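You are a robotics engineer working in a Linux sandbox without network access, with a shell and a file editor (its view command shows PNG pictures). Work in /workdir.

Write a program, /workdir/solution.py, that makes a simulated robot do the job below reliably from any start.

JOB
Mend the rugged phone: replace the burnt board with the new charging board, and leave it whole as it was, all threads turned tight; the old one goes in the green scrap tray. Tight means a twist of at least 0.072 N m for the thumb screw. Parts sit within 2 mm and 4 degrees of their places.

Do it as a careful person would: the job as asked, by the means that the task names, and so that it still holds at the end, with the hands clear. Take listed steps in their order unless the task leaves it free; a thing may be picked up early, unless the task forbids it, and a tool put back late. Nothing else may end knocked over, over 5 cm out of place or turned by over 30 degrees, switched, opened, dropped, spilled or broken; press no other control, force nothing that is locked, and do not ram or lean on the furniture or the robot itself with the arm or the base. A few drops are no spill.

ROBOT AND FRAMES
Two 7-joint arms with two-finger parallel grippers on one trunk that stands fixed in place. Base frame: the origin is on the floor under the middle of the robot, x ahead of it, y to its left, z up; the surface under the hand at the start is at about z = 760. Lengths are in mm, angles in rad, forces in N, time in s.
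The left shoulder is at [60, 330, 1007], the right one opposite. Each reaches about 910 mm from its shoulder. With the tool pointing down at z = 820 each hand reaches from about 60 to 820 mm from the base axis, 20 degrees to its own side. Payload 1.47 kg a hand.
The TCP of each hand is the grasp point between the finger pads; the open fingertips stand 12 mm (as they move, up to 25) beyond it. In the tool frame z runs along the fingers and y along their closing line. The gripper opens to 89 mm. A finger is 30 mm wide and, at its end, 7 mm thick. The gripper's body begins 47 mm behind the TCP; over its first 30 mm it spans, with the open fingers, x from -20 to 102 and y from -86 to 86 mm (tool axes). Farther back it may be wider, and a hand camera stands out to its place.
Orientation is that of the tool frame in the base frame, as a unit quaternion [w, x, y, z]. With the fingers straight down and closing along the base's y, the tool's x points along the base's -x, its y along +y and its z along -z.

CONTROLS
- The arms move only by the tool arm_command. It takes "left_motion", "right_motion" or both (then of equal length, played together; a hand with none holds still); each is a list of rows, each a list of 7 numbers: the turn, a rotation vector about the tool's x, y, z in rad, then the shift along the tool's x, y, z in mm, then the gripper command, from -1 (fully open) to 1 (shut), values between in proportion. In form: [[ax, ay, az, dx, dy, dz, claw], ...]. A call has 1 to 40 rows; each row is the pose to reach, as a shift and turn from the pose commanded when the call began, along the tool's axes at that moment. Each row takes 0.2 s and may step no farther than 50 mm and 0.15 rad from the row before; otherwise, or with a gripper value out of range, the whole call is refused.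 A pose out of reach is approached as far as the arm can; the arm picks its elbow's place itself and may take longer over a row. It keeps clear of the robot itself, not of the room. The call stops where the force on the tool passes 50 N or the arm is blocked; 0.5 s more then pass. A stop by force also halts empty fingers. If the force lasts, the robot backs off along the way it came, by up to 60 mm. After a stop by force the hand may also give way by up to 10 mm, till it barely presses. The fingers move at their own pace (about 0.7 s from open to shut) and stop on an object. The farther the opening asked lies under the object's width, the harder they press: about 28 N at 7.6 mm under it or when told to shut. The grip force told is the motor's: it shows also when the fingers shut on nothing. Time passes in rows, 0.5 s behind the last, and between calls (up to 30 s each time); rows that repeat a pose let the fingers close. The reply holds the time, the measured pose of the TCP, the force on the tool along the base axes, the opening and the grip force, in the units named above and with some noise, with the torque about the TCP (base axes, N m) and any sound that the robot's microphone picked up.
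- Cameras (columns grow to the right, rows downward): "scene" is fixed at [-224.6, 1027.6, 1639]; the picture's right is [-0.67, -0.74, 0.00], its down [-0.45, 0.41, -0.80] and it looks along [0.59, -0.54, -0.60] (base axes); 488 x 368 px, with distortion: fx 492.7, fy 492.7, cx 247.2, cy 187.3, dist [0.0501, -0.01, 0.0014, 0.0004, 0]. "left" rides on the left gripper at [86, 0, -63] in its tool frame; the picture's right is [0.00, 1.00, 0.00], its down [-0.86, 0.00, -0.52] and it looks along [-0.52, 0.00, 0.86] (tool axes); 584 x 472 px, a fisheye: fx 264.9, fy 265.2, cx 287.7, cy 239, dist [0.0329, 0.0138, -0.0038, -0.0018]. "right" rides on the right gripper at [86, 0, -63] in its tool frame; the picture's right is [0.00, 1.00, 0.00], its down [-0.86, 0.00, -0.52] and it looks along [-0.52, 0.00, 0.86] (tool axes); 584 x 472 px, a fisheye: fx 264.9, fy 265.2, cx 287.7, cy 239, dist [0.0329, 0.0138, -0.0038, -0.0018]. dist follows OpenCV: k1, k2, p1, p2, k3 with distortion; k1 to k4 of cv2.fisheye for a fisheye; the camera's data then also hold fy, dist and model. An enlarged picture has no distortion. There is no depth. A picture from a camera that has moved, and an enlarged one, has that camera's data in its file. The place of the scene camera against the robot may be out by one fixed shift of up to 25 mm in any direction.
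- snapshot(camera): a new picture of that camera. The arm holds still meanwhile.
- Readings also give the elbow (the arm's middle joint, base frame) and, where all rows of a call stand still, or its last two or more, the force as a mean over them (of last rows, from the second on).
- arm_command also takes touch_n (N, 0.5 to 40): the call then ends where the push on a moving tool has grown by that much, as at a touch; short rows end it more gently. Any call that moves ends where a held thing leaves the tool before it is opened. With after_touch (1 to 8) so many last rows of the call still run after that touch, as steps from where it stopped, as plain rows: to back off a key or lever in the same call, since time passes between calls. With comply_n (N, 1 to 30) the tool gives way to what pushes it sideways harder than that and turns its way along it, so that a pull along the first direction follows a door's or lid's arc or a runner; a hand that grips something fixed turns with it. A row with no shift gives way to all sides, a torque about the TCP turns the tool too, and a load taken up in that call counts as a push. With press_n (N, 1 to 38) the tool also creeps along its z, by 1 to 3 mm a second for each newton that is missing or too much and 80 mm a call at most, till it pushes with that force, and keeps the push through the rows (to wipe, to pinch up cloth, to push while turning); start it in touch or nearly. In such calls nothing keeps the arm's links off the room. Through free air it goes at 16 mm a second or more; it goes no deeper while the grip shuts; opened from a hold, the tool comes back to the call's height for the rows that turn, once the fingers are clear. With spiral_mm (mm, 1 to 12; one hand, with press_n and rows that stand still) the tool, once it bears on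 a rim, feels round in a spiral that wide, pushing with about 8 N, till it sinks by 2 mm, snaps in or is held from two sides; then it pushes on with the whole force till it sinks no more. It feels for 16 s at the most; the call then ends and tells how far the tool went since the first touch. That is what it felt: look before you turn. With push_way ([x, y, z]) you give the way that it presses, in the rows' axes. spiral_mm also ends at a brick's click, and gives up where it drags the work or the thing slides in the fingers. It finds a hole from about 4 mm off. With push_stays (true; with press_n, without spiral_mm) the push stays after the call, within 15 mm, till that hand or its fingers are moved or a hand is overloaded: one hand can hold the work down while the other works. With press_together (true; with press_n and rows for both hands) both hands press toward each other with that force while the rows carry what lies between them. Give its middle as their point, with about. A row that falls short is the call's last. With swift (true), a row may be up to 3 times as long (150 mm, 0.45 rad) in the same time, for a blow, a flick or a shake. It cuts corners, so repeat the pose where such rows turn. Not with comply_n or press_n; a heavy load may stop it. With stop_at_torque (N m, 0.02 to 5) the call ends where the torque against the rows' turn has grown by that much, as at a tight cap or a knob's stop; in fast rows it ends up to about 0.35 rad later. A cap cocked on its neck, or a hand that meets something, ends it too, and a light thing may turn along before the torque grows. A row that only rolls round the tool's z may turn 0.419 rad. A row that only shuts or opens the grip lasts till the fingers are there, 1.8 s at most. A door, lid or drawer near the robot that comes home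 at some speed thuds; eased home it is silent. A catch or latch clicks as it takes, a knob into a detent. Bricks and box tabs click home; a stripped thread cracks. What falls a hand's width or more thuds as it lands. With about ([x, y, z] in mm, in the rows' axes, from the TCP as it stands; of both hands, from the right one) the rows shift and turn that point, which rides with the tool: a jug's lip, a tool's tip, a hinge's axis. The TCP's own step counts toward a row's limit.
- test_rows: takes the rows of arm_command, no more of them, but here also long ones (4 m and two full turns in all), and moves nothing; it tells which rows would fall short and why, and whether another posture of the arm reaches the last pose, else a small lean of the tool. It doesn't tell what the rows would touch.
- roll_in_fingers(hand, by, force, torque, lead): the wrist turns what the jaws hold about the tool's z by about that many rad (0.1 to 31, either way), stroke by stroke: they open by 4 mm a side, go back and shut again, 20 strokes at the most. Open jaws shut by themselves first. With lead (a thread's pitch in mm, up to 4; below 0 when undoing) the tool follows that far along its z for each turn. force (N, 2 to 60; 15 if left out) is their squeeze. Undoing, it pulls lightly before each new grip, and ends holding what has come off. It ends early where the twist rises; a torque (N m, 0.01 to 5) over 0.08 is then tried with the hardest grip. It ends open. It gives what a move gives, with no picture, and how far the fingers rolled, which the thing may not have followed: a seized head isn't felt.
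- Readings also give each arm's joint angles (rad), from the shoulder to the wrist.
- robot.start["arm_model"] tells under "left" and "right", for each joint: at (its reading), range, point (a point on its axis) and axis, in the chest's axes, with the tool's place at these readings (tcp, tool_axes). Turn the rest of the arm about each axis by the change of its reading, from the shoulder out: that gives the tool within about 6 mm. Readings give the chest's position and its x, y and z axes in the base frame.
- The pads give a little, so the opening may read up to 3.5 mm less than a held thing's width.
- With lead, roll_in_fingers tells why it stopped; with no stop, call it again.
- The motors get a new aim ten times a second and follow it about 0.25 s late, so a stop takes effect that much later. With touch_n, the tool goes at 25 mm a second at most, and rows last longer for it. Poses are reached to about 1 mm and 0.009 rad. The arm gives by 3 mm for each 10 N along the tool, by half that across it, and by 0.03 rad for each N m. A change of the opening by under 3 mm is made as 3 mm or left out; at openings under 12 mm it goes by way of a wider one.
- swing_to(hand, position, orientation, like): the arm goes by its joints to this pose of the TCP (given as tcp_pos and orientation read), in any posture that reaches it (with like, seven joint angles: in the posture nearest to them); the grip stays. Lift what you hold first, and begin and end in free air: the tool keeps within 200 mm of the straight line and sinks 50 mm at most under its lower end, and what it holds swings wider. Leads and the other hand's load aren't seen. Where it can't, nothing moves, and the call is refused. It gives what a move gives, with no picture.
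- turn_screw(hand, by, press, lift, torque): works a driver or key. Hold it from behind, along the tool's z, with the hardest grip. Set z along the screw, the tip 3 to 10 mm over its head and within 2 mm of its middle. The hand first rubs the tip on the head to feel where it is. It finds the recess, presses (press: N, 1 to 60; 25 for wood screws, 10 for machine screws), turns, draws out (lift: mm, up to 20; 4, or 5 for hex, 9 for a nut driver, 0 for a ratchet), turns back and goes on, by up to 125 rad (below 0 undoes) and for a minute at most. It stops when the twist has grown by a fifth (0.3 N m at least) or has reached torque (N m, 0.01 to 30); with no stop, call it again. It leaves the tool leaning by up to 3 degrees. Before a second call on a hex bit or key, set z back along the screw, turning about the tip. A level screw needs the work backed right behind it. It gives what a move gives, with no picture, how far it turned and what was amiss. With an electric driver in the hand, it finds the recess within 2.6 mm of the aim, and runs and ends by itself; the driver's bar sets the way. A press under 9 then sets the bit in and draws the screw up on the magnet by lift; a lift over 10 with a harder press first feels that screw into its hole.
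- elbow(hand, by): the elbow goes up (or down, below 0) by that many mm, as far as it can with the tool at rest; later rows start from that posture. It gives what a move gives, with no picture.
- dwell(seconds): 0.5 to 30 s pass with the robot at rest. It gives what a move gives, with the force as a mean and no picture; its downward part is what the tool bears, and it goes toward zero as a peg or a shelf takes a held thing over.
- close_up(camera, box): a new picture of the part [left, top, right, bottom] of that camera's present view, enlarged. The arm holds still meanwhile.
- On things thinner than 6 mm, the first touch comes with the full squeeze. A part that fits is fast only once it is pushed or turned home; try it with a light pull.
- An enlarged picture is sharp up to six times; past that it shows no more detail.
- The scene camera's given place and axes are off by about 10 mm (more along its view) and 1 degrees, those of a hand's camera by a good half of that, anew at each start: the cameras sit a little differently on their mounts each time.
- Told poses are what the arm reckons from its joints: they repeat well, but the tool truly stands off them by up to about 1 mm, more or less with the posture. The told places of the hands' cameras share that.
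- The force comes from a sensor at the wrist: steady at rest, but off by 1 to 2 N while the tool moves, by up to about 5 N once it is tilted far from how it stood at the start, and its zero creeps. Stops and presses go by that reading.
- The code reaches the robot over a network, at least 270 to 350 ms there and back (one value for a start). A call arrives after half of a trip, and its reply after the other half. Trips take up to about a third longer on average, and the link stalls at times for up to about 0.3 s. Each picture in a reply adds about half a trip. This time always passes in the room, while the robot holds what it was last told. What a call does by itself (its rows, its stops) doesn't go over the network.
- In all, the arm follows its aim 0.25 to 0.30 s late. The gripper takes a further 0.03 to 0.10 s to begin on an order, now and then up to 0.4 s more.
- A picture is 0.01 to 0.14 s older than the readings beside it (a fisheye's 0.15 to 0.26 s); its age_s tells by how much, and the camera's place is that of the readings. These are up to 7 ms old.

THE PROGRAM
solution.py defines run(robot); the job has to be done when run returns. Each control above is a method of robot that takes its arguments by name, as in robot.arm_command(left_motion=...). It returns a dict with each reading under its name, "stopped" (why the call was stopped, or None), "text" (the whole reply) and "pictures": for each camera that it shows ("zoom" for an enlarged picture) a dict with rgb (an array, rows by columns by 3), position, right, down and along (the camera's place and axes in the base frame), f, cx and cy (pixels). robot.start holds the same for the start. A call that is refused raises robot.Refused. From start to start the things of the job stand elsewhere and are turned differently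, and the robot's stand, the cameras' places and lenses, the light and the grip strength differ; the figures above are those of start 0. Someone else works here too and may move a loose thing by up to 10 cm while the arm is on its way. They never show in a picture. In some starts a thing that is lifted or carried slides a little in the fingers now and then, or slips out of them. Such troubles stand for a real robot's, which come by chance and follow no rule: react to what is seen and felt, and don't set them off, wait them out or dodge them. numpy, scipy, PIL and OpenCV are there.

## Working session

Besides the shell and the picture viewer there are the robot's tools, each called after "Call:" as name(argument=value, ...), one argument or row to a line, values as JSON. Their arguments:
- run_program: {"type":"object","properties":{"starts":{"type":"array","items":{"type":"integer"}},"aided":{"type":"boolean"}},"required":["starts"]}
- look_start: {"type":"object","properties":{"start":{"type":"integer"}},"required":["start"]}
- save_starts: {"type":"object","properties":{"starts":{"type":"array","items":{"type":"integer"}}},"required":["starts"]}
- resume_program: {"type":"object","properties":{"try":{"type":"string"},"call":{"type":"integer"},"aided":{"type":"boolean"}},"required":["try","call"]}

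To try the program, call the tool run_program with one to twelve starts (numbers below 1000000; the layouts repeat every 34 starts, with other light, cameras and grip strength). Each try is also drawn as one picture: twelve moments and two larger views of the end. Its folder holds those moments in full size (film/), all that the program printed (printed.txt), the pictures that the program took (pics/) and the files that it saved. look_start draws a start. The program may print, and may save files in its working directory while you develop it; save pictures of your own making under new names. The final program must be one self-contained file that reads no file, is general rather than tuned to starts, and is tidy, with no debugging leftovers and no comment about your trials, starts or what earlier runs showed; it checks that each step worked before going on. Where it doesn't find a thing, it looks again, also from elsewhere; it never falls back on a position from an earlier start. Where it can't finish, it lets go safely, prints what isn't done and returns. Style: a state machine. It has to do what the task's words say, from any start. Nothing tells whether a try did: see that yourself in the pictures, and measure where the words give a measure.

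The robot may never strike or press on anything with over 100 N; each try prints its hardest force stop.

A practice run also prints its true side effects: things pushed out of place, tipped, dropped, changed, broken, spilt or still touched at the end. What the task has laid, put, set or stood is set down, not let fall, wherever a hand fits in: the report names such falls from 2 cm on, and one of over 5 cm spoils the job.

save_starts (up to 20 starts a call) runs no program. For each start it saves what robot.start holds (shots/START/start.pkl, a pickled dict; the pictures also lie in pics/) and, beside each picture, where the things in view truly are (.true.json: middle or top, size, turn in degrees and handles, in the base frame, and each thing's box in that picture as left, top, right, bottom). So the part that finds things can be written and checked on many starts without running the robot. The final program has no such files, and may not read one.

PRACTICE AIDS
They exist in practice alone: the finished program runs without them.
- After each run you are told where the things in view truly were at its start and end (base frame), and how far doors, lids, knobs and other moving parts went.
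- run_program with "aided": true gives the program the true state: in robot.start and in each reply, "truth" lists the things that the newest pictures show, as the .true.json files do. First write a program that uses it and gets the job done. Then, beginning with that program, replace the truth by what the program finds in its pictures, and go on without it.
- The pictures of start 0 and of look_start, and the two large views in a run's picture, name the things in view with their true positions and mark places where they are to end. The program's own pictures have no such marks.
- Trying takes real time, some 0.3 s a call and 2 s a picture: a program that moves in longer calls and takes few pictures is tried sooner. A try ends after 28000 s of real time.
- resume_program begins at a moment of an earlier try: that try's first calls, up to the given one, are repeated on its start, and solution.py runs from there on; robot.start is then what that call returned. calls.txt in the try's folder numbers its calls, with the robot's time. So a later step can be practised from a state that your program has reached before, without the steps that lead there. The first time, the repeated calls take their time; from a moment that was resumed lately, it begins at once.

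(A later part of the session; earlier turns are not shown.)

```bash
cd /workdir && sed -n 300,620p src/60_job.py; cat src/90_run.py; cat dev.py build.py lg.sh pv.py xh.py
```

```text
    def take_out(self, part):
        part.pose = part.pose or self.phone.pose @ part.seat
        self.locate(self.right, part)
        if not part.lies_on_table():
            self.follow_phone(part)
            self.take(self.right, part)
            self.park(self.right)

    def follow_phone(self, part):
        """Takes the phone's place from a part that was just seen in it, unless the part only lies on top."""
        implied = part.pose @ part.seat.inv()
        if abs(implied.p[2] - PHONE_TOP) < 3 and implied.tilt < 0.05:
            self.phone.pose = implied.at_height(PHONE_TOP).level_frame()

    def put_in(self, part):
        if not self.phone_measured:
            self.measure_phone()
        self.locate(self.right, part)
        self.take(self.right, part)
        self.phone_measured = False
        self.insert(part)
        if part is not self.shell:
            self.measure_phone()
        self.locate(self.right, part)
        error = (self.phone.pose @ part.seat).inv() @ part.pose
        if np.linalg.norm(error.p[:2]) > 1.4 or abs(error.p[2]) > 1.0 or error.angle * max(part.size) > 1.5:
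            raise Setback(f"the {part.name} does not sit in its place")

    def insert(self, part):
        """Lowers the held part into its place, feeling round if it lands on a rim.

        The arm stands off its aim by much the same all through a descent, so that is taken out just over the rim.
        """
        hand, seat = self.right, self.phone.pose @ part.seat
        self.carry(hand, seat)
        for nudge in NUDGES:
            if not any(nudge):
                self.remeasure_hold(hand)
            target = seat @ Pose((*nudge, 0)) @ hand.hold.inv()
            rim = target.moved(part.entry * UP)
            hand.move(rim.moved(5.5 * UP), rim.moved(2.2 * UP), pace=2.5, touch_n=5)
            idle = hand.weigh() if part in self.screws else None
            hand.take_stock()
            hand.move(rim.moved(UP), target.moved(-4 * UP), pace=1.2, touch_n=4)
            hand.check_load()
            high = hand.pose.p[2] - target.p[2]
            if high < -3:
                break
            if hand.is_held_down(idle) if part in self.screws else high < max(1.2, 0.3 * part.entry):
                return self.release(hand, seat)
        hand.rise(25, pace=4)
        raise Setback(f"the {part.name} does not go in")

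    def choose_board_grip(self):
        """Leans the hand the way that reaches the board's place in the phone."""
        seat = self.phone.pose @ self.new_board.seat
        usual, other = BOARD_END_GRIPS
        grip = usual if self.right.reaches((seat @ usual.pose).moved(52 * UP), 20) else other
        self.old_board.grip = self.new_board.grip = grip

    def measure_closed_phone(self):
        self.locate(self.right, self.shell)
        self.follow_phone(self.shell)

    def measure_phone(self):
        """Measures the open phone by its main board and its two brass posts."""
        hand, phone = self.right, self.phone
        hand.opening = max(hand.opening, 55)
        for back in (0, 120, 220):
            if back:
                hand.go(self.over_phone(back))
                phone.pose = self.hunt(hand, phone, back) or phone.pose
                phone.pose = phone.pose.at_height(PHONE_TOP).level_frame()
            hand.travel(self.over_phone(0), CLEAR - 10)
            views = [hand.close_up(phone.pose((x, 0, -5)), radius) for x, radius in ((-64, 32), (77, 14))]
            pose, agreement = fit(views, PHONE_PATTERN, phone.pose, LEVEL, (3, 2, 1.2, 0.6))
            if agreement > 0.7:
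                phone.pose, self.phone_measured = pose, True
                return
        raise Setback("the phone is not in sight")

    def over_phone(self, extra):
        return self.within_reach(self.right, self.phone.pose @ Pose((20, 0, 68 + extra), pointing_down(0)))

    # ------------------------------------------------------------ the scrap tray

    def in_tray(self, board):
        corners = (self.tray.inv() @ board.pose)(raised(rectangle(-12, 12, -24, 24), 0))
        return (np.abs(corners[:, :2]) < TRAY_ROOM + 7).all() and corners[:, 2].max() < -5

    def carry_to_tray(self, hand):
        """Carries the held board over the tray, which is measured afresh there; gives the pose to lay it down."""
        target = self.place_in_tray(hand)
        for _ in range(3):
            self.carry_to(hand, target)
            self.remeasure_hold(hand)
            self.look_at_tray(hand)
            before, target = target, self.place_in_tray(hand)
            if np.linalg.norm(target.p - before.p) < 30:
                self.carry_to(hand, target)
                return target
        raise Setback("the scrap tray does not stay in its place")

    def look_at_tray(self, hand):
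        for higher, reach in ((0, 30), (70, 130), (110, 200)):
            if higher:
                hand.go(self.within_reach(hand, hand.aim.moved(higher * UP)), pace=30)
            tray = find_tray(hand.snapshot(), self.tray.p, reach)
            if tray:
                self.tray = tray
                return
        raise Setback("the scrap tray is not in sight")

    def place_in_tray(self, hand):
        """A tool pose that lays the held board on the tray's floor with the fingers clear of the walls."""
        half = hand.width / 2
        fingers = np.array([(x, side * (half + out), tip_length(hand.width) - up)
                            for x in (-15, 15) for side in (-1, 1) for out, up in ((11, 0), (15, 24))])
        board = hand.hold(raised(rectangle(-12, 12, -24, 24), -6))
        options = []
        for lean in np.radians(np.arange(0, 41, 4)):
            for yaw in np.radians(np.arange(90, 271, 10)):
                axes = pointing_down(yaw, lean)
                points = np.vstack([fingers, board]) @ axes.T @ self.tray.R
                low, high = points.min(0), points.max(0)
                spare = TRAY_ROOM - (high - low)[:2] / 2
                inward = (hand.shoulder - self.tray.p) @ self.tray.R
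                middle = np.clip(inward[:2], -1, 1) * np.maximum(spare - 14, 0) - (low + high)[:2] / 2
                target = Pose(self.tray((*middle, TRAY_FLOOR - TRAY_RIM - low[2])), axes)
                if spare.min() > 5 and hand.reaches(target.moved(45 * UP), 10):
                    askew = abs(wrap(yaw - np.pi - hand.bearing(target.p)))
                    options.append(((target @ hand.hold).tilt + 0.15 * askew - 0.02 * min(spare.min(), 14), target))
        if not options:
            self.scrapper = self.left if hand is self.right else self.right
            raise Setback(f"the scrap tray is beyond the {hand.side} hand's reach")
        return min(options, key=lambda option: option[0])[1]

    # ------------------------------------------------------------ seeing

    def sight_shell(self, hand, guess, sightings):
        view = hand.close_up(guess.p, 95)
        pose = self.shell.match(view, guess, 30, EITHER_WAY)
        if pose and abs(pose.p[2] - PHONE_TOP) < 25 and pose.tilt < 0.08:
            sightings.append((view, pose))

    def hunt(self, hand, part, reach):
        """Looks round the place where a part was last seen, from where the hand is."""
        frame = Pose(part.pose.p if part is self.phone else (*part.pose.p[:2], TABLE + part.height + 8))
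        others = [other.pose.p for other in self.parts if other is not part and other.pose]
        for guess in part.guesses(hand.close_up(frame.p, reach + part.radius), frame, reach):
            if part.size[0] < 20 and any(np.linalg.norm(guess.p - other) < 15 for other in others):
                continue
            pose = part.match(hand.close_up(guess.p, part.radius + 12), guess, 12, EITHER_WAY)
            if pose and pose.tilt < 0.6:
                return pose
        return None

    def locate(self, hand, part):
        """Takes the hand over a part and measures it. If it is gone, searches from farther and farther off."""
        for back in (0, 110, 210, None):
            if back is None:
                self.search_bench(hand, part)
            elif back:
                hand.go(self.backed_off(hand, part, back))
                pose = self.hunt(hand, part, back + 20)
                if not pose:
                    continue
                part.pose = pose
            hand.opening = self.grasp_of(hand, part)[1].opening
            hand.travel(self.backed_off(hand, part, 0), CLEAR - 15)
            view = hand.close_up(part.pose.p, part.radius + 8)
            pose = part.measure(view, part.pose, 8) or self.hunt(hand, part, 45)
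            if pose:
                part.pose = pose
                return
        raise Setback(f"the {part.name} is not in sight")

    def search_bench(self, hand, part):
        """Searches for a part with the right hand's camera from each outlook over the bench."""
        self.left.retire()
        last = part.pose
        for outlook in OUTLOOKS:
            self.right.travel(self.right.looking_from(np.array(outlook), FROM_ABOVE), CLEAR)
            for ahead in (-70, 130):
                part.pose = Pose((outlook[0] + ahead, outlook[1] + (120 if outlook[1] > 0 else 0), last.p[2]))
                part.pose = self.hunt(self.right, part, 170)
                if part.pose:
                    if hand is self.left:
                        self.right.retire()
                    return
        part.pose = last
        raise Setback(f"the {part.name} is nowhere in sight")

    # ------------------------------------------------------------ handling

    def grasp_of(self, hand, part):
        """The tool's pose for taking a part where it lies, and the grip."""
        lying = part.pose
        if lying.tilt < 0.1 or abs(lying.tilt - part.rest.tilt) < 0.1:
            lying = lying.level_frame() @ Pose(R=part.rest.R if lying.tilt > 0.1 else None)
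        if hand is self.right:
            return lying @ part.grip.pose, part.grip
        half_turn = Pose(R=rot("z", np.pi if (lying.p - hand.shoulder) @ lying.R[:, 1] < 0 else 0))
        for lean in np.radians(np.arange(0, 50, 2.5)):
            grip = board_side_grip(lean)
            grasp = lying @ half_turn @ grip.pose
            if hand.reaches(grasp, 12) and hand.reaches(grasp.moved(55 * UP), 12):
                break
        return grasp, grip

    def backed_off(self, hand, part, extra):
        """A pose over a part's grasp from which the camera sees it."""
        return self.within_reach(hand, self.grasp_of(hand, part)[0].moved(52 * UP).nudged([0, 0, -extra, 0, 0, 0]))

    def within_reach(self, hand, pose):
        for _ in range(40):
            if hand.reaches(pose):
                break
            pose = pose.moved(0.01 * (hand.shoulder - pose.p) * (1, 1, 0))
        return pose

    def right_reaches(self, part, pose):
        return self.right.reaches((pose @ part.grip.pose).moved(60 * UP), 25)

    def take(self, hand, part):
        """Takes a part that was just measured and lifts it a little."""
        grasp, grip = self.grasp_of(hand, part)
        hand.go(grasp.moved(36 * UP))
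        if not hand.move(grasp.moved(5 * UP), pace=8, touch_n=6):
            hand.sink(5, touch=4, pace=1.5)
        if hand.pose.p[2] > grasp.p[2] + 2.5:
            hand.rise(40)
            raise Setback(f"the fingers met something over the {part.name}")
        hand.grip(grip.width - 12)
        if abs(hand.width - grip.width) > 2.5:
            hand.grip(grip.opening)
            hand.rise(40)
            raise Setback(f"the fingers missed the {part.name}")
        hold = hand.pose.inv() @ part.pose
        hand.load, hand.held_by, hand.hold = part, grip, Pose(hold.p * (1, 0, 1), hold.R)
        hand.rise(12, pace=3)

    def known_things(self, but=None):
        things = [(part.pose, part.size) for part in (self.phone, *self.parts) if part.pose and part is not but]
        return things + [(pose, size) for pose, size in ((self.tray, (65, 50)), (self.spare_tray, (75, 50))) if pose]

    def carry(self, hand, goal):
        self.carry_to(hand, goal @ hand.hold.inv())

    def carry_to(self, hand, target):
        """Carries the held part low over the bench till the tool stands above a target."""
        part = hand.load
        ceiling = PHONE_TOP + (22 if hand is self.left or part in self.screws else 8)
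        if self.bench.crosses_clutter(hand.pose.p, target.p, part.radius + 25, self.known_things()):
            ceiling = PHONE_TOP + 45
        height = ceiling + part.height - (target.R @ hand.hold.p)[2]
        hand.travel(target.at_height(height), height, pace=30)

    def remeasure_hold(self, hand):
        """Looks at how the part now sits in the fingers."""
        view = hand.close_up(hand.pose(hand.hold.p), hand.load.radius + 10)
        pose = hand.load.measure(view, hand.pose @ hand.hold, 10, HELD)
        if pose:
            hand.hold = hand.pose.inv() @ pose

    def parking_place(self, hand, part):
        """A bare place on the table where the part, held as it is, can be set down and taken again."""
        room = (max(part.size[1], part.grip.opening / 2 + 14) + 6, max(part.size[0], 26) + 8)
        near = self.phone.pose.p if hand is self.right else (self.phone.pose.p + hand.pose.p) / 2
        for place in self.bench.spots(room, self.known_things(part), near):
            for yaw in (ALONG_TABLE, ALONG_TABLE - 0.5):
                goal = Pose.level(*place, yaw) @ part.rest
                if hand.reaches((goal @ hand.hold.inv()).moved(60 * UP), 12) and self.right_reaches(part, goal):
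                    return goal
        raise Setback(f"there is no bare place for the {part.name}")

    def park(self, hand):
        goal = self.parking_place(hand, hand.load)
        self.carry(hand, goal)
        self.remeasure_hold(hand)
        self.set_down(hand, goal @ hand.hold.inv(), goal)

    def set_down(self, hand, target, goal=None):
        """Lowers the held part onto the surface at a tool pose and lets go."""
        leeway = 3.5 + 2 * self.bench.refusals
        touched = hand.move(target.moved(8 * UP), pace=8, touch_n=4)
        hand.check_load()
        if not (touched or hand.sink(16, touch=3, pace=1.5)) or hand.pose.p[2] > target.p[2] + leeway:
            self.bench.rule_out(hand.pose(hand.hold.p))
            hand.rise(40)
            raise Setback(f"there is no level footing for the {hand.load.name}")
        self.release(hand, goal or hand.pose @ hand.hold)

    def let_down(self, hand):
        """Lowers the held part onto whatever is under it and lets go."""
        if not hand.sink(hand.pose.p[2] - TABLE, touch=4, pace=4):
            raise Setback(f"there is nothing under the {hand.load.name}")
        self.release(hand, hand.pose @ hand.hold)

    def release(self, hand, place):
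        hand.load.pose, hand.load = place, None
        hand.grip(hand.held_by.opening)
        hand.rise(52, pace=15)
def run(robot):
    Repair(robot).run()


# ================================================================ DEV HARNESS (not part of the final program)
import pickle as _pk, time as _time, traceback as _tb
_LOG = open('log.txt', 'a', buffering=1)
np.set_printoptions(precision=2, suppress=True, linewidth=220)
def log(*a): print(*a, file=_LOG)
def ps(p): return 'None' if p is None else '%s yaw %.2f tilt %.2f' % (p.p, np.degrees(p.yaw), np.degrees(p.tilt))
def six(m): return '%s %s' % (m.p, np.degrees(Rotation.from_matrix(m.R).as_rotvec()))
class Spy:
    def __init__(s, robot):
        s._r = robot; s.start = robot.start; s.Refused = robot.Refused; s.n = N0; s.truth = {}
    def __getattr__(s, name):
        def call(**kw):
            try: rep = getattr(s._r, name)(**kw)
            except s._r.Refused as e:
                log('  REFUSED', name, e); raise
            s.n += 1
            h = kw.get('hand') or kw.get('camera') or ('left' if 'left_motion' in kw else 'right')
            if 'pictures' in rep and rep['pictures'] and name in ('snapshot', 'close_up'):
                pic = list(rep['pictures'].values())[0]
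                _pk.dump({'pic': pic, 'hand': h}, open('p%03d.pkl' % s.n, 'wb'))
                log('  #%d %s %s' % (s.n, name, kw.get('box', '')))
            else:
                rows = kw.get(h + '_motion'); opt = {k: v for k, v in kw.items() if not k.endswith('_motion')}
                ex = {k: v for k, v in rep.items() if not k.startswith(('left', 'right', 'chest', 'head')) and k not in ('pictures', 'truth', 'text', 'time_s', 'stopped')}
                log('  #%d t%.0f %s %s%s %s -> %s F%s Mz %.2f w%.1f/%.0f j7 %.2f %s %s' % (s.n, rep['time_s'], h[0], name if not rows else '%dr' % len(rows), np.array(rows[-1]) if rows else '', opt or '',
                    rep[h + '_tcp_pos'], rep.get(h + '_mean force', rep[h + '_ft_force']), rep[h + '_moment'][2], rep[h + '_width'], rep[h + '_finger_force'], rep[h + '_joint angles'][6], (rep['stopped'] or '')[:150].replace('the force on the tool changed by as much as', 'F'), ex or ''))
                odd = [l for l in rep['text'].split('\n') if not l.startswith(('left', 'right', 'chest', 'head', 'time_s', 'stopped in row', 'truth'))]
                if odd: log('      TEXT', ' | '.join(odd)[:400])
                if rows and len(rows) > 5 and np.linalg.norm(rows[-1][3:6]) > 90 or odd: log('      JOINTS', rep[h + '_joint angles'], rep[h + '_elbow'])
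            t = rep.get('truth')
            if t:
                for x in (t['things'] if isinstance(t, dict) else t):
                    if 'centre' in x and any(k in x['name'] for k in ('board', 'speaker', 'battery', 'shell', 'screw', 'phone', 'tray')):
                        key = x['name'] + (str(int(x['centre'][1] // 60)) if 'screw' in x['name'] else '')
                        val = (x['centre'], x.get('yaw'), x.get('tilt'))
                        if s.truth.get(key) != val: s.truth[key] = val; log('      TRUE', x['name'], *val)
            return rep
        return call
def _plain(o):
    if isinstance(o, Pose): return ('POSE', o.p.tolist(), o.R.tolist())
    if isinstance(o, np.ndarray): return ('ARR', o.tolist(), str(o.dtype))
    if isinstance(o, Part): return ('PART', o.name)
    if isinstance(o, (list, tuple)): return ('SEQ', [_plain(x) for x in o])
    if isinstance(o, (np.floating, np.integer)): return o.item()
    return o
def _dump(job):
    d = {}
    for k, v in vars(job).items():
        if k == 'scrapper': continue
        if isinstance(v, Hand): d[k] = {a: _plain(getattr(v, a)) for a in ('mount', 'eye', 'opening', 'load', 'hold', 'pose', 'width', 'wrist', 'swivel', 'aim', 'readings', 'force')}; d[k]['lens'] = {a: _plain(b) for a, b in v.lens.items() if a != 'rgb'}
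        elif isinstance(v, Part): d[k] = {a: _plain(getattr(v, a)) for a in ('pose', 'spot') if hasattr(v, a)}
        elif k == 'screws': d['SCREWS'] = [{a: _plain(b) for a, b in vars(x).items() if a in ('pose', 'fast', 'tight', 'undone', 'lies')} for x in v]
        elif isinstance(v, Bench): d[k] = {a: _plain(b) for a, b in vars(v).items()}
        elif k in ('tray', 'spare_tray', 'free', 'tight', 'phone_measured'): d[k] = _plain(v)
        elif k == 'undone': d[k] = ('RAW', {a: float(b) for a, b in v.items()})
    return d
def _load(job, d):
    parts = {p.name: p for p in job.parts}
    def back(o):
        if isinstance(o, tuple):
            return {'RAW': lambda: o[1], 'POSE': lambda: Pose(o[1], o[2]), 'ARR': lambda: np.array(o[1], o[2]), 'PART': lambda: parts[o[1]], 'SEQ': lambda: [back(x) for x in o[1]]}[o[0]]()
        return o
    for k, v in d.items():
        if k == 'SCREWS':
            for x, y in zip(job.screws, v):
                for a, b in y.items(): setattr(x, a, back(b))
            continue
        if k == 'bench': job.bench = Bench.__new__(Bench)
            for a, b in v.items():
                if a == 'lens': b = {x: back(y) for x, y in b.items()}; b['rgb'] = np.zeros((472, 584, 3), np.uint8); setattr(getattr(job, k), a, b)
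                else: setattr(getattr(job, k), a, back(b))
        else: setattr(job, k, back(v))
def _fix(job):
    if job.phone.pose: job.choose_board_grip()
    for h in (job.left, job.right):
        if h.load: h.held_by = h.load.grip if h is job.right else board_side_grip(0)
def _trace(cls, name, show):
    f = getattr(cls, name)
    def g(*a, **k):
        r = f(*a, **k); log('   ', name, show(r, *a, **k)); return r
    setattr(cls, name, g)
_fit = fit
def fit(views, pattern, pose, *a, **k):
    r = _fit(views, pattern, pose, *a, **k); log('      fit', ps(r[0]), '%.2f' % r[1]); return r
_sd = search_discs
def search_discs(*a, **k):
    r = _sd(*a, **k); log('      discs', ' '.join('%.2f %s' % (l, p.p) for l, p in r)); return r
_sm = solve_mount
def solve_mount(*a):
    r = _sm(*a); log('    mount', six(r[0]), 'pose', ps(r[1]), '%.2f' % r[2]); return r
_print = print
def run(robot):
    spy = Spy(robot)
    if SAVED:
        import zlib, base64
        d = _pk.loads(zlib.decompress(base64.b64decode(SAVED)))
        st = dict(robot.start); st['pictures'] = {}
        for h in ('left', 'right'):
            st['pictures'][h] = dict(rgb=np.zeros((472, 584, 3), np.uint8), position=[0, 0, 0], right=[1, 0, 0], down=[0, 1, 0], along=[0, 0, 1])
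            for k, v in (('_orientation', [0, 0, 1, 0]), ('_tcp_pos', [0, 0, 0]), ('_width', 0), ('_ft_force', [0, 0, 0]), ('_moment', [0, 0, 0]), ('_joint angles', [0] * 7)): st.setdefault(h + k, v)
        spy.start = st
    job = Repair(spy)
    if SAVED: _load(job, d); _fix(job)
    step = job.step
    def traced(state):
        log('STATE', state.name, 'after call', spy.n)
        _pk.dump(_dump(job), open('state_%03d_%s.pkl' % (spy.n, state.name), 'wb'))
        if state.name == STOP: return State.DONE
        try: return step(state)
        except Exception as e:
            log('SETBACK', type(e).__name__, e)
            if not isinstance(e, Setback): log(_tb.format_exc())
            raise
    job.step = traced
    if 'experiment' in globals(): return experiment(job, spy)
    job.run(*([State[FIRST]] if FIRST else []))
"""build.py final | build.py dev [stop=STATE] [from=runs/X/state_N_STATE.pkl] [x=file]"""
import sys,glob,re,zlib,base64
a=dict(x.split('=') for x in sys.argv[2:])
src=''
for f in sorted(glob.glob('/workdir/src/*.py')): src+=('\n\n' if src else '')+open(f).read().strip('\n')+'\n'
if sys.argv[1]=='dev':
    saved,n0,first='',0,None
    if 'from' in a:
        saved=base64.b64encode(zlib.compress(open(a['from'],'rb').read())).decode()
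        m=re.search(r'state_(\d+)_(\w+)\.pkl',a['from']); n0=int(m[1]); first=a.get('first',m[2])
    src+=open('/workdir/dev.py').read()+f'\nSAVED={saved!r}\nN0={n0}\nFIRST={first!r}\nSTOP={a.get("stop")!r}\n'
    if 'x' in a: src+=open(a['x']).read()
compile(src,'solution.py','exec')
open('/workdir/solution.py','w').write(src); print(len(src.splitlines()),'lines')
#!/bin/bash
# lg.sh RUN "from pattern" nlines "regex of TRUE things to keep" [width]
awk -v s="$2" 'index($0,s){f=1} f' runs/$1/log.txt | grep -v "TEXT head\|JOINTS" | awk -v k="${4:-NONE}" '!/TRUE/ || $0 ~ k' | sed -e 's/  */ /g' -e 's/\[ /[/g' -e 's/ \]/]/g' -e 's/-0\. /0 /g' -e 's/\b0\. /0 /g' -e 's/stopped in row \([0-9]*\).*F was asked.*/TOUCH\1/' -e "s/{'touch_n': \([0-9.]*\)}/T\1/" -e 's/(right hand)//' -e "s/{'head.*//" -e 's/\.0\b//g' -e 's/ Mz [-0-9.]*//' -e 's/ j7 [-0-9.]*//' | cut -c1-${5:-150} | head -${3:-60}
"""pv.py RUN n n n ... -> montage of the program's pictures in v/a.png"""
import sys,pickle,cv2,numpy as np
ims=[]
for a in sys.argv[1:]:
    if '_' in a: run=a; continue
    im=np.ascontiguousarray(np.asarray(pickle.load(open('runs/%s/p%03d.pkl'%(run,int(a)),'rb'))['pic']['rgb'])[...,::-1])
    im=cv2.resize(im,(int(im.shape[1]*430/im.shape[0]),430),interpolation=cv2.INTER_AREA); cv2.putText(im,a,(4,16),0,.6,(0,255,255),2); ims.append(im)
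rows=[np.hstack(ims[i:i+3]) for i in range(0,len(ims),3)]; W=max(r.shape[1] for r in rows)
cv2.imwrite('v/a.png',np.vstack([np.pad(r,((0,0),(0,W-r.shape[1]),(0,0))) for r in rows]))
def screws(spy, rep=None):
    out=[]
    for x in LAST[0]:
        if x['name']=='thumb screw': out.append('%s y%s t%s'%(x['centre'],x.get('yaw'),x.get('tilt')))
        if x['name'] in('back shell','rugged phone'): out.append('%s %s t%s'%(x['name'][:1],x['centre'],x.get('tilt')))
    return ' '.join(out).replace('.0','')
LAST=[[]]
def experiment(job, spy):
    r=spy._r; orig=r.arm_command
    class W:
        Refused=r.Refused
        def __getattr__(s,n):
            def c(**kw):
                rep=getattr(r,n)(**kw); t=rep.get('truth')
                if t: LAST[0]=t['things'] if isinstance(t,dict) else t
                return rep
            return c
    spy._r=W()
    hand=job.right; part=job.shell
```

```bash
cd /workdir && python3 build.py dev
```

```text
1544 lines
```

Call:
run_program(
  starts=[36,45,49,65],
  aided=true,
)

```text
start 36: the program ran to its end; ended at 701 s after 321 calls; force stops 0; side effects: none; picture: runs/023_start36/film.png
truly, at the start (base frame, mm): phone holder middle [623.0, 0.0, 769.0], turned -110.0 degrees; rugged phone middle [623.0, 0.0, 783.0], turned -110.0 degrees; charging board middle [796.0, 286.0, 774.0], turned -103.0 degrees; back shell middle [623.0, 0.0, 794.0], turned -110.0 degrees; thumb screw middle [650.0, 73.0, 797.0], turned -110.0 degrees; thumb screw middle [597.0, -72.0, 797.0], turned -110.0 degrees; green scrap tray top [634.0, 258.0, 764.0], turned -100.0 degrees; scrap tray middle [634.0, 258.0, 772.0], turned -100.0 degrees; red cloth middle [709.0, -368.0, 786.0], its own corners [[718.0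, -289.0, 762.0], [730.0, -373.0, 775.0], [659.0, -437.0, 760.0], [639.0, -471.0, 812.0]], 22% lying open; rugged phone leaflet middle [706.0, 580.0, 893.0], turned -92.0 degrees; spare part tray middle [782.0, 253.0, 767.0], turned -103.0 degrees
truly, at the end (base frame, mm): phone holder middle [623.0, 1.0, 769.0], turned -110.0 degrees; rugged phone middle [623.0, 1.0, 783.0], turned -110.0 degrees; charging board middle [604.0, -52.0, 784.0], turned -109.0 degrees; back shell middle [623.0, 1.0, 794.0], turned -110.0 degrees; thumb screw middle [649.0, 73.0, 797.0], turned 167.0 degrees; thumb screw middle [597.0, -72.0, 797.0], turned 93.0 degrees; burnt board middle [630.0, 258.0, 767.0], turned -160.0 degrees; green scrap tray top [634.0, 258.0, 764.0], turned -100.0 degrees; scrap tray middle [634.0, 258.0, 772.0], turned -100.0 degrees
truly, parts that move: temperature dial turns from 0 (shut) to 120 (open) degrees: 0 at the start, 0 to 0 on the way, 0 at the end; charger switch turns from -12 (shut) to 12 (open) degrees: -12 at the start, -12 to -12 on the way, -12 at the end; warming plate switch turns from -12 (shut) to 12 (open) degrees: -12 at the start, -12 to -12 on the way, -12 at the end; wallet flap turns from 178 (shut) to 0 (open) degrees: 0 at the start, 0 to 0 on the way, 0 at the end; tweezer leg turns from 0 (shut) to 3 (open) degrees: -0 at the start, -0 to -0 on the way, -0 at the end; battery clip turns from 0 (shut) to 100 (open) degrees: -0 at the start, -0 to -0 on the way, -0 at the end
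The phone is mended.

start 45: the program ran to its end; ended at 819 s after 353 calls; force stops 0; side effects: none; picture: runs/023_start45/film.png
truly, at the start (base frame, mm): phone holder middle [702.0, -93.0, 769.0], turned -52.0 degrees; rugged phone middle [702.0, -93.0, 783.0], turned -52.0 degrees; charging board middle [871.0, 185.0, 774.0], turned -89.0 degrees; back shell middle [702.0, -93.0, 794.0], turned -52.0 degrees; thumb screw middle [654.0, -32.0, 797.0], turned -52.0 degrees; thumb screw middle [749.0, -153.0, 797.0], turned -52.0 degrees; green scrap tray top [680.0, 139.0, 764.0], turned -89.0 degrees; scrap tray middle [680.0, 139.0, 772.0], turned -89.0 degrees
truly, at the end (base frame, mm): phone holder middle [702.0, -93.0, 769.0], turned -52.0 degrees; rugged phone middle [702.0, -93.0, 783.0], turned -51.0 degrees; charging board middle [737.0, -137.0, 784.0], turned -52.0 degrees; back shell middle [702.0, -93.0, 794.0], turned -52.0 degrees; thumb screw middle [654.0, -33.0, 797.0], turned -140.0 degrees; thumb screw middle [750.0, -153.0, 797.0], turned -68.0 degrees; burnt board middle [675.0, 138.0, 767.0], turned 20.0 degrees; green scrap tray top [680.0, 139.0, 764.0], turned -89.0 degrees
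truly, parts that move: wallet flap turns from 178 (shut) to 0 (open) degrees: 0 at the start, 0 to 0 on the way, 0 at the end; tweezer leg turns from 0 (shut) to 3 (open) degrees: -0 at the start, -0 to -0 on the way, -0 at the end; temperature dial turns from 0 (shut) to 120 (open) degrees: 0 at the start, 0 to 0 on the way, 0 at the end; warming plate switch turns from -12 (shut) to 12 (open) degrees: -12 at the start, -12 to -12 on the way, -12 at the end; charger switch turns from -12 (shut) to 12 (open) degrees: -12 at the start, -12 to -12 on the way, -12 at the end; battery clip turns from 0 (shut) to 100 (open) degrees: -0 at the start, -0 to -0 on the way, -0 at the end
The phone is mended.

start 49: the program ran to its end; ended at 884 s after 416 calls; force stops 0; side effects: none; picture: runs/023_start49/film.png
truly, at the start (base frame, mm): phone holder middle [717.0, -121.0, 769.0], turned -84.0 degrees; rugged phone middle [717.0, -121.0, 783.0], turned -84.0 degrees; charging board middle [879.0, 201.0, 774.0], turned -87.0 degrees; back shell middle [717.0, -121.0, 794.0], turned -84.0 degrees; thumb screw middle [710.0, -45.0, 797.0], turned -84.0 degrees; thumb screw middle [725.0, -198.0, 797.0], turned -84.0 degrees; green scrap tray top [645.0, 151.0, 764.0], turned -77.0 degrees; scrap tray middle [645.0, 151.0, 772.0], turned -77.0 degrees
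truly, at the end (base frame, mm): phone holder middle [718.0, -122.0, 769.0], turned -84.0 degrees; rugged phone middle [717.0, -122.0, 783.0], turned -84.0 degrees; charging board middle [723.0, -178.0, 784.0], turned -85.0 degrees; back shell middle [717.0, -122.0, 794.0], turned -85.0 degrees; thumb screw middle [710.0, -45.0, 797.0], turned -146.0 degrees; thumb screw middle [725.0, -198.0, 797.0], turned -173.0 degrees; burnt board middle [640.0, 149.0, 767.0], turned -150.0 degrees; green scrap tray top [645.0, 151.0, 764.0], turned -77.0 degrees
truly, parts that move: temperature dial turns from 0 (shut) to 120 (open) degrees: 0 at the start, 0 to 0 on the way, 0 at the end; warming plate switch turns from -12 (shut) to 12 (open) degrees: -12 at the start, -12 to -12 on the way, -12 at the end; wallet flap turns from 178 (shut) to 0 (open) degrees: 0 at the start, 0 to 0 on the way, 0 at the end; tweezer leg turns from 0 (shut) to 3 (open) degrees: -0 at the start, -0 to -0 on the way, -0 at the end; charger switch turns from -12 (shut) to 12 (open) degrees: -12 at the start, -12 to -12 on the way, -12 at the end; battery clip turns from 0 (shut) to 100 (open) degrees: -0 at the start, -0 to -0 on the way, -0 at the end
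While fitting the new board: the new board does not sit in its place
While fitting the battery: the battery does not go in
The phone is mended.

start 65: the program ran to its end; ended at 794 s after 333 calls; force stops 0; side effects: none; picture: runs/023_start65/film.png
truly, at the start (base frame, mm): phone holder middle [677.0, -91.0, 769.0], turned -98.0 degrees; rugged phone middle [677.0, -91.0, 783.0], turned -98.0 degrees; charging board middle [862.0, 173.0, 774.0], turned -108.0 degrees; back shell middle [677.0, -91.0, 794.0], turned -98.0 degrees; thumb screw middle [688.0, -15.0, 797.0], turned -98.0 degrees; thumb screw middle [666.0, -167.0, 797.0], turned -98.0 degrees; green scrap tray top [693.0, 163.0, 764.0], turned -96.0 degrees
truly, at the end (base frame, mm): phone holder middle [677.0, -91.0, 769.0], turned -98.0 degrees; rugged phone middle [676.0, -91.0, 783.0], turned -98.0 degrees; charging board middle [669.0, -146.0, 784.0], turned -98.0 degrees; back shell middle [677.0, -91.0, 794.0], turned -98.0 degrees; thumb screw middle [687.0, -15.0, 797.0], turned 169.0 degrees; thumb screw middle [665.0, -167.0, 797.0], turned 125.0 degrees; burnt board middle [691.0, 162.0, 767.0], turned -160.0 degrees; green scrap tray top [693.0, 163.0, 764.0], turned -96.0 degrees
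truly, parts that move: temperature dial turns from 0 (shut) to 120 (open) degrees: 0 at the start, 0 to 0 on the way, 0 at the end; warming plate switch turns from -12 (shut) to 12 (open) degrees: -12 at the start, -12 to -12 on the way, -12 at the end; charger switch turns from -12 (shut) to 12 (open) degrees: -12 at the start, -12 to -12 on the way, -12 at the end; wallet flap turns from 178 (shut) to 0 (open) degrees: 0 at the start, 0 to 0 on the way, 0 at the end; battery clip turns from 0 (shut) to 100 (open) degrees: -0 at the start, -0 to -0 on the way, -0 at the end; tweezer leg turns from 0 (shut) to 3 (open) degrees: -0 at the start, -0 to -0 on the way, -0 at the end
While fitting the battery: the battery does not sit in its place
While tightening the thumb screws: the lower thumb screw does not come tight (it turns on and on)
The phone is mended.
```

```bash
cd /workdir; for r in 36 45 49 65; do echo == $r; grep -n "STATE\|SETBACK" runs/023_start$r/log.txt | awk '{printf "%s | ", $0} END {print ""}' | sed 's/after call//g;s/STATE//g'; done; ./lg.sh 023_start49 "STATE BOARD_IN" 75 "charging"
```

```text
== 36
1: SURVEY  0 | 38: CALIBRATE  12 | 64: FETCH_BOARD  20 | 97: SCREWS_OUT  37 | 220: SHELL_OFF  100 | 250: BATTERY_OUT  113 | 278: SPEAKER_OUT  126 | 307: SCRAP_BOARD  139 | 346: BOARD_IN  158 | 386: SPEAKER_IN  179 | 420: BATTERY_IN  197 | 454: SHELL_ON  215 | 491: SCREWS_IN  230 | 623: TIGHTEN  280 | 
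== 45
1: SURVEY  0 | 38: CALIBRATE  12 | 65: FETCH_BOARD  21 | 98: SCREWS_OUT  37 | 233: SHELL_OFF  101 | 263: BATTERY_OUT  114 | 291: SPEAKER_OUT  127 | 320: SCRAP_BOARD  140 | 357: BOARD_IN  157 | 401: SPEAKER_IN  181 | 438: BATTERY_IN  199 | 533: SHELL_ON  243 | 572: SCREWS_IN  258 | 700: TIGHTEN  312 | 
== 49
1: SURVEY  0 | 38: CALIBRATE  12 | 65: FETCH_BOARD  21 | 100: SCREWS_OUT  39 | 219: SHELL_OFF  105 | 254: BATTERY_OUT  118 | 284: SPEAKER_OUT  131 | 311: SCRAP_BOARD  144 | 351: BOARD_IN  161 | 392:SETBACK Setback the new board does not sit in its place | 393: BOARD_IN  182 | 472: SPEAKER_IN  218 | 551: BATTERY_IN  255 | 635:SETBACK Setback the battery does not go in | 636: BATTERY_IN  293 | 697: SHELL_ON  323 | 737: SCREWS_IN  338 | 818: TIGHTEN  376 | 
== 65
1: SURVEY  0 | 39: CALIBRATE  13 | 65: FETCH_BOARD  21 | 100: SCREWS_OUT  39 | 220: SHELL_OFF  102 | 251: BATTERY_OUT  115 | 281: SPEAKER_OUT  128 | 310: SCRAP_BOARD  141 | 351: BOARD_IN  160 | 394: SPEAKER_IN  181 | 438: BATTERY_IN  202 | 474:SETBACK Setback the battery does not sit in its place | 475: BATTERY_IN  220 | 510: SHELL_ON  238 | 547: SCREWS_IN  253 | 638: TIGHTEN  291 | 709:SETBACK Setback the lower thumb screw does not come tight (it turns on and on) | 710: TIGHTEN  320 | 
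STATE BOARD_IN after call 161
 #162 t364 r 12r[0.2 -0.31 -1.14 -65.87 293.7 -45.08 -0.26] -> [720.7, -144.3, 862.4] F[0, 0.5, 0.1] w56/0 
 #163 close_up [223, 27, 357, 161]
 #164 close_up [262, 283, 322, 343]
 fit [717.29 -123.48 795.] yaw -84.81 tilt 0.00 1.00
 #165 t367 r 5r[-0.02 0.35 0.09 -4.95 -106.84 23.38 -0.26] -> [613.5, -158.8, 839] F[0, 0.4, 0.1] w56/0 
 #166 close_up [239, 231, 347, 339]
 fit [613.84 -164.77 765.8] yaw -89.96 tilt 1.82 0.95
 fit [613.84 -164.77 765.81] yaw -89.96 tilt 1.82 0.95
 fit [613.84 -164.64 766.] yaw -90.29 tilt 0.00 0.95
 #167 t368 r 1r[0 0 0 -7.95 0.09 14.04 -0.26] -> [614.4, -160.9, 823.4] F[0, 0.5, 0.3] w56/0 
 #168 t371 r 4r[0 0 0 -10.72 -0.1 29.06 -0.26] T6 -> [613.9, -161.6, 792.3] F[-0.1, 0.4, 0.2] w56/0 
 #169 t372 r 4r[0 0 0 -1.72 0 4.7 -0.26] T4 -> [614.6, -161.5, 787.4] F[0, 0.3, 0.1] w56/0 
 #170 t373 r 1r[0 0 0 0 0 0 0.19] -> [614.5, -161.6, 787.3] F[-0.04, 0.36, 0.17] w47.9/28 
 #171 t375 r 5r[0 0 0 4.12 0.01 -11.27 0.19] -> [614.1, -161.8, 799.1] F[0, 0.6, -0.2] w47.9/28 
 TRUE charging board [614, -163, 775] -90 0
 #172 t377 r 6r[0.03 0 -0.09 -2.91 108.03 -33.89 0.19] -> [722.6, -176, 829.8] F[0.1, 0.5, 0] w47.9/27 
 TRUE charging board [723, -177, 806] -85 0
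 #173 close_up [215, 242, 373, 400]
 fit [722.69 -179.13 808.37] yaw -84.19 tilt 1.64 0.88
 fit [722.7 -179.14 808.37] yaw -84.19 tilt 1.64 0.88
 fit [722.68 -178.84 808.89] yaw -84.89 tilt 0.29 0.80
 #174 t380 r 8r[0.02 0 0.02 -6.32 0.96 15.69 0.19] T5 -> [722.7, -177, 813] F[0, 0.4, 0.1] w47.9/28 
 TRUE charging board [723, -178, 788] -85 1
 #175 t383 r 8r[0 0 0 -2.6 0.63 7.97 0.19] T4 -> [723.8, -176.2, 809] F[-0.1, 0.6, 1] w47.9/28 TOUCH8
 TRUE charging board [723, -177, 785] -86 2
 #176 t384 r 1r[0 0 0 0 0 0 -0.26] -> [723.7, -176.3, 808.5] F[0.01, 0.44, 0.32] w56/0 
 TRUE charging board [723, -177, 784] -86 0
 #177 t386 r 4r[0 0 0 18.1 -1.45 -48.73 -0.26] -> [723.3, -175.7, 861.3] F[0.4, 0.4, -0.2] w56/0 
 #178 t388 r 3r[-0.03 -0.36 -0.02 31.56 -2.03 9.58 -0.26] -> [720.2, -145.9, 863.6] F[0.2, 0, 0.4] w56/0 
 #179 close_up [224, 23, 358, 156]
 #180 close_up [263, 282, 323, 342]
 fit [717.75 -124.83 794.99] yaw -84.57 tilt 0.00 0.71
 #181 t390 r 3r[0 0.35 0 -32.22 -0.2 2.78 -0.26] -> [722, -176.1, 860] F[0.1, 0, 0.1] w56/0 
 #182 close_up [239, 231, 346, 338]
 fit [723.34 -179.01 786.61] yaw -85.62 tilt 0.56 0.87
 fit [723.34 -179.01 786.6] yaw -85.62 tilt 0.56 0.87
 fit [723.34 -178.94 786.79] yaw -85.75 tilt 0.00 0.91
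SETBACK Setback the new board does not sit in its place
STATE BOARD_IN after call 182
 #183 t392 r 1r[-0.01 0 0.02 0.22 1.07 0.01 -0.26] -> [722.9, -175.6, 860.5] F[0, 0.5, 0.2] w56/0 
 #184 close_up [239, 231, 347, 338]
 fit [723.1 -179.19 786.52] yaw -85.55 tilt 0.68 0.86
 fit [723.1 -179.19 786.52] yaw -85.56 tilt 0.68 0.86
 fit [723.1 -179.09 786.79] yaw -85.75 tilt 0.00 0.87
 #185 t394 r 1r[0 0 0 -5.65 -0.21 15. -0.26] -> [722.4, -175.4, 843.2] F[-0.1, 0.5, -0.2] w56/0 
 #186 t396 r 4r[0 0 0 -10.64 0.08 28.91 -0.26] T6 -> [722.6, -175.6, 813.5] F[0.2, 0.5, 0.1] w56/0 
 #187 t398 r 4r[0 0 0 -1.71 0 4.7 -0.26] T4 -> [722.7, -175.5, 808.1] F[0.2, 0.5, 0.1] w56/0 
 #188 t399 r 1r[0 0 0 0 0 0 0.19] -> [722.7, -175.5, 808.1] F[0.23, 0.4, 0.24] w47.9/28 
 TRUE charging board [723, -177, 784] -85 0
 #189 t401 r 5r[0 0 0 4.11 0 -11.28 0.19] -> [722.6, -175.3, 820.5] F[0.1, 0.3, -0.1] w47.9/28 
 TRUE charging board [723, -177, 797] -85 0
 #190 t402 r 1r[0.01 0 -0.02 2.22 -0.15 -9.82 0.19] -> [722.1, -176.5, 830.8] F[0.1, 0.4, 0] w47.9/28 
 TRUE charging board [723, -178, 807] -84 0
 #191 close_up [215, 242, 373, 401]
 fit [722.86 -180.03 809.69] yaw -83.79 tilt 1.05 0.96
 fit [722.86 -180.03 809.69] yaw -83.79 tilt 1.05 0.96
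 fit [722.86 -179.95 809.83] yaw -84.30 tilt 0.11 0.84
 #192 t405 r 8r[0 0 0.01 -6.63 0.62 16.3 0.19] T5 -> [722.6, -177.7, 812.9] F[0.1, 0.4, 0] w47.9/27 
 TRUE charging board [723, -179, 789] -84 0
 #193 t408 r 9r[0 0 0.01 -2.88 0.71 8.32 0.19] T4 -> [724.2, -176.7, 811.2] F[0, 0.3, 0.1] w47.9/28 TOUCH7
 TRUE charging board [724, -179, 787] -85 0
 #194 close_up [214, 241, 372, 400]
 fit [724.26 -180.38 789.64] yaw -84.26 tilt 1.18 0.87
 fit [724.26 -180.38 789.64] yaw -84.27 tilt 1.17 0.87
 fit [724.27 -180.32 789.75] yaw -84.87 tilt 0.11 0.78
 #195 t410 r 5r[0.01 0.01 0.01 -0.19 -0.54 -1.89 0.19] T5 -> [723.9, -177.7, 812.8] F[-0.1, 0.2, -0.1] w47.9/28 
 TRUE charging board [724, -179, 789] -85 1
 #196 t412 r 8r[0.01 0 0 -2.88 -0.04 8.09 0.19] T4 -> [723.8, -178, 811.3] F[-0.1, 0.3, 1.2] w47.9/28 TOUCH5
 TRUE charging board [724, -180, 787] -85 1
 #197 t414 r 4r[0 0 0 0.32 -0.05 -1.6 0.19] T5 -> [723.4, -177.8, 813] F[0.2, 0.3, -0.1] w47.9/28 
 TRUE charging board [723, -180, 789] -85 1
 #198 t416 r 9r[0 0 0 -3.5 0.55 8.07 0.19] T4 -> [724, -178.7, 811.2] F[0, 0.3, 0.7] w47.9/29 TOUCH7
 TRUE charging board [724, -180, 787] -85 1
 #199 t418 r 5r[0.01 0 0 2.33 -0.2 -0.96 0.19] T5 -> [723.5, -176.4, 812.9] F[0.3, 0.3, 0] w47.9/27 
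```

View /workdir/runs/023_start65/film.png

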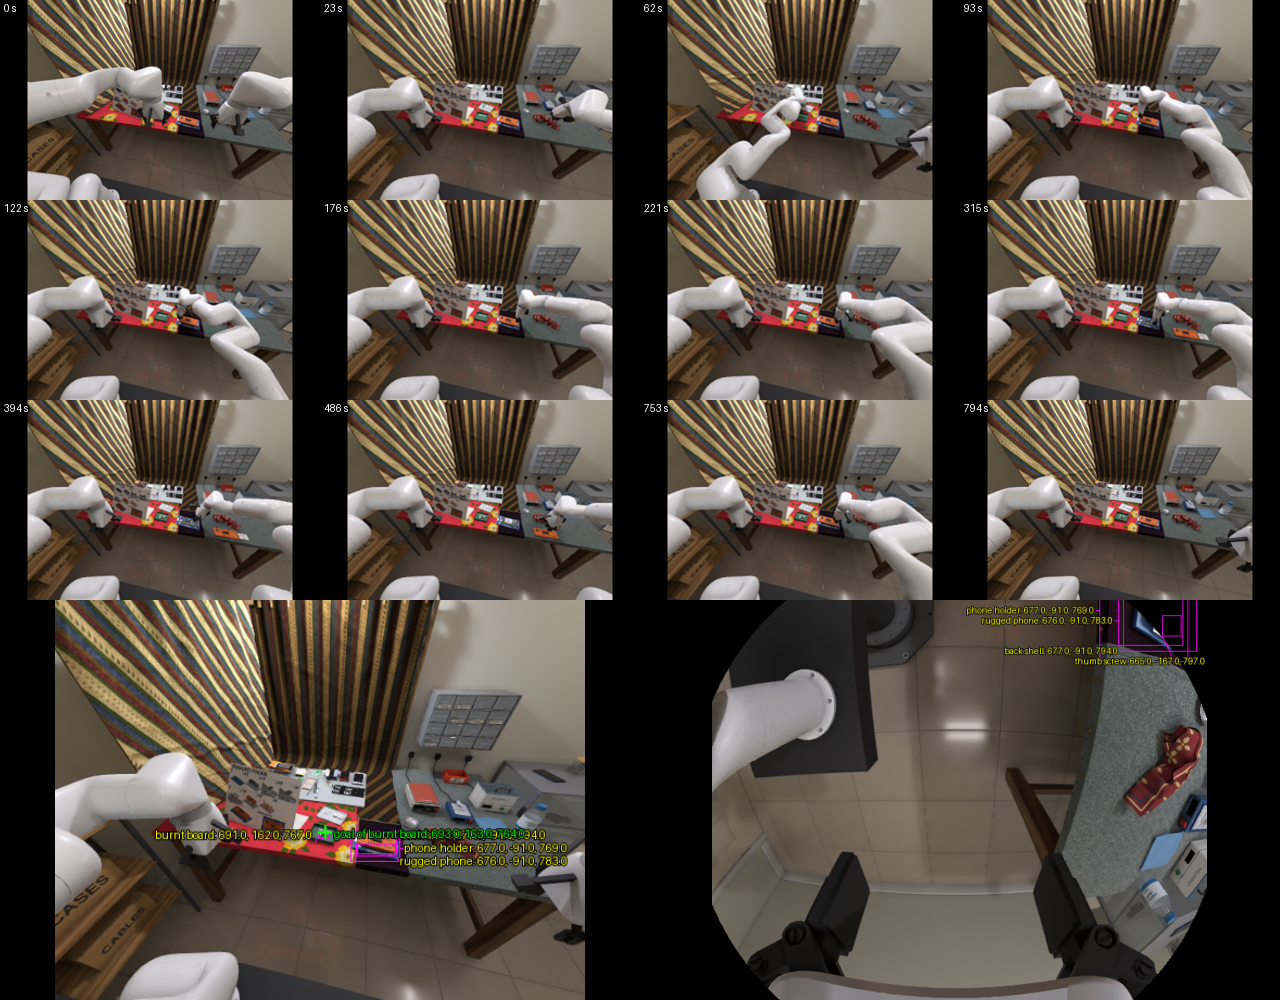

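```bash
cd /workdir && grep -h "mount" runs/023_start*/log.txt | cut -c1-150; awk '/STATE BOARD_IN/{f=1} f' runs/023_start49/log.txt | grep -B1 "fit .* 79[45]\.[0-9 ]*\] .*tilt 0.00" | grep -v "^--" | sed 's/  */ /g' | awk '/close_up/{n=$1} /fit/{print n,$0}' | head -40; grep "TRUE rugged" runs/023_start49/log.txt | uniq | head -20
```

```text
    mount [-2.46  0.18 -2.08] [-0.52 -0.39 -0.06] pose [623.12   0.94 795.  ] yaw -109.96 tilt 0.00 0.06
    mount [ 2.54 -2.04  8.58] [0.68 0.39 0.36] pose [623.12   0.94 795.  ] yaw -109.96 tilt 0.00 0.02
    mount [ 0.41 -3.17 -4.81] [-0.36 -0.36 -0.15] pose [701.09 -92.88 795.  ] yaw -51.53 tilt 0.00 0.08
    mount [ 5.54 -2.07  2.64] [-0.07 -0.16 -0.69] pose [701.09 -92.88 795.  ] yaw -51.53 tilt 0.00 0.02
  #345 t775 r 13r[0.   0.   4.92 0.   0.   0.55 0.89] {'stop_at_torque': 0.05} -> [749.9, -153.3, 823.4] F[-0.5, 0.4, 0.4] Mz 0.02 w14.3/24 j7 -1.88 s
    mount [-2.54 -1.92  4.79] [-0.13 -0.2   0.3 ] pose [ 717.81 -123.07  795.  ] yaw -84.58 tilt 0.00 0.15
    mount [-1.75 -0.62 -0.11] [ 0.31  0.48 -0.27] pose [ 717.81 -123.07  795.  ] yaw -84.58 tilt 0.00 0.04
    mount [ 2.18 -0.4   3.5 ] [ 0.39  0.08 -0.03] pose [676.46 -90.53 795.  ] yaw -98.29 tilt 0.00 0.14
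    mount [-0.32  5.27  3.62] [-0.    0.48  0.11] pose [676.46 -90.53 795.  ] yaw -98.29 tilt 0.00 0.02
  #304 t616 r 14r[0.   0.   5.16 0.   0.   0.58 0.89] {'stop_at_torque': 0.05} -> [687.1, -14.6, 823.5] F[-0.3, 0.5, -0.3] Mz -0.01 w14.4/25 j7 -1.15 
  #316 t688 r 14r[0.   0.   5.03 0.   0.   0.56 0.89] {'stop_at_torque': 0.05} -> [665.6, -167.5, 824.7] F[0.4, -0.3, -0.5] Mz -0.02 w14.4/24 j7 0.09 
  #327 t772 r 14r[0.   0.   5.3  0.   0.   0.59 0.89] {'stop_at_torque': 0.05} -> [665.3, -167.5, 826.2] F[1.5, 0.0, -0.1] Mz -0.04 w14.4/25 j7 -2.07 
#164  fit [ 717.29 -123.48 795. ] yaw -84.81 tilt 0.00 1.00
#180  fit [ 717.75 -124.83 794.99] yaw -84.57 tilt 0.00 0.71
#216  fit [ 717.66 -124.31 794.99] yaw -84.79 tilt 0.00 0.90
#253  fit [ 717.93 -124.76 794.99] yaw -84.80 tilt 0.00 0.86
#302  fit [ 717.76 -123.9 794.99] yaw -84.64 tilt 0.00 1.00
#302  fit [ 718.17 -131.68 795.33] yaw -84.42 tilt 0.09 0.88
#302  fit [ 717.4 -123.91 794.99] yaw -84.42 tilt 0.00 0.99
#302  fit [ 717.66 -131.91 795. ] yaw -84.82 tilt 0.12 0.88
#302  fit [ 716.93 -123.96 794.99] yaw -84.78 tilt 0.00 0.98
      TRUE rugged phone [717.0, -121.0, 783.0] -84.0 0
      TRUE rugged phone [718.0, -122.0, 783.0] -84.0 0
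      TRUE rugged phone [718.0, -122.0, 783.0] -85.0 0
      TRUE rugged phone [717.0, -122.0, 783.0] -85.0 0
      TRUE rugged phone leaflet [790.0, 493.0, 893.0] -81.0 0
      TRUE rugged phone [718.0, -122.0, 783.0] -84.0 0
      TRUE rugged phone [718.0, -122.0, 783.0] -85.0 0
      TRUE rugged phone [718.0, -122.0, 783.0] -84.0 0
      TRUE rugged phone [718.0, -121.0, 783.0] -84.0 0
      TRUE rugged phone [717.0, -122.0, 783.0] -85.0 0
      TRUE rugged phone [718.0, -122.0, 783.0] -85.0 0
      TRUE rugged phone [718.0, -122.0, 783.0] -84.0 0
      TRUE rugged phone [718.0, -122.0, 783.0] -85.0 0
      TRUE rugged phone [718.0, -122.0, 783.0] -84.0 0
      TRUE rugged phone [717.0, -122.0, 783.0] -84.0 0
      TRUE rugged phone [718.0, -121.0, 783.0] -84.0 0
      TRUE rugged phone [717.0, -122.0, 783.0] -84.0 0
```

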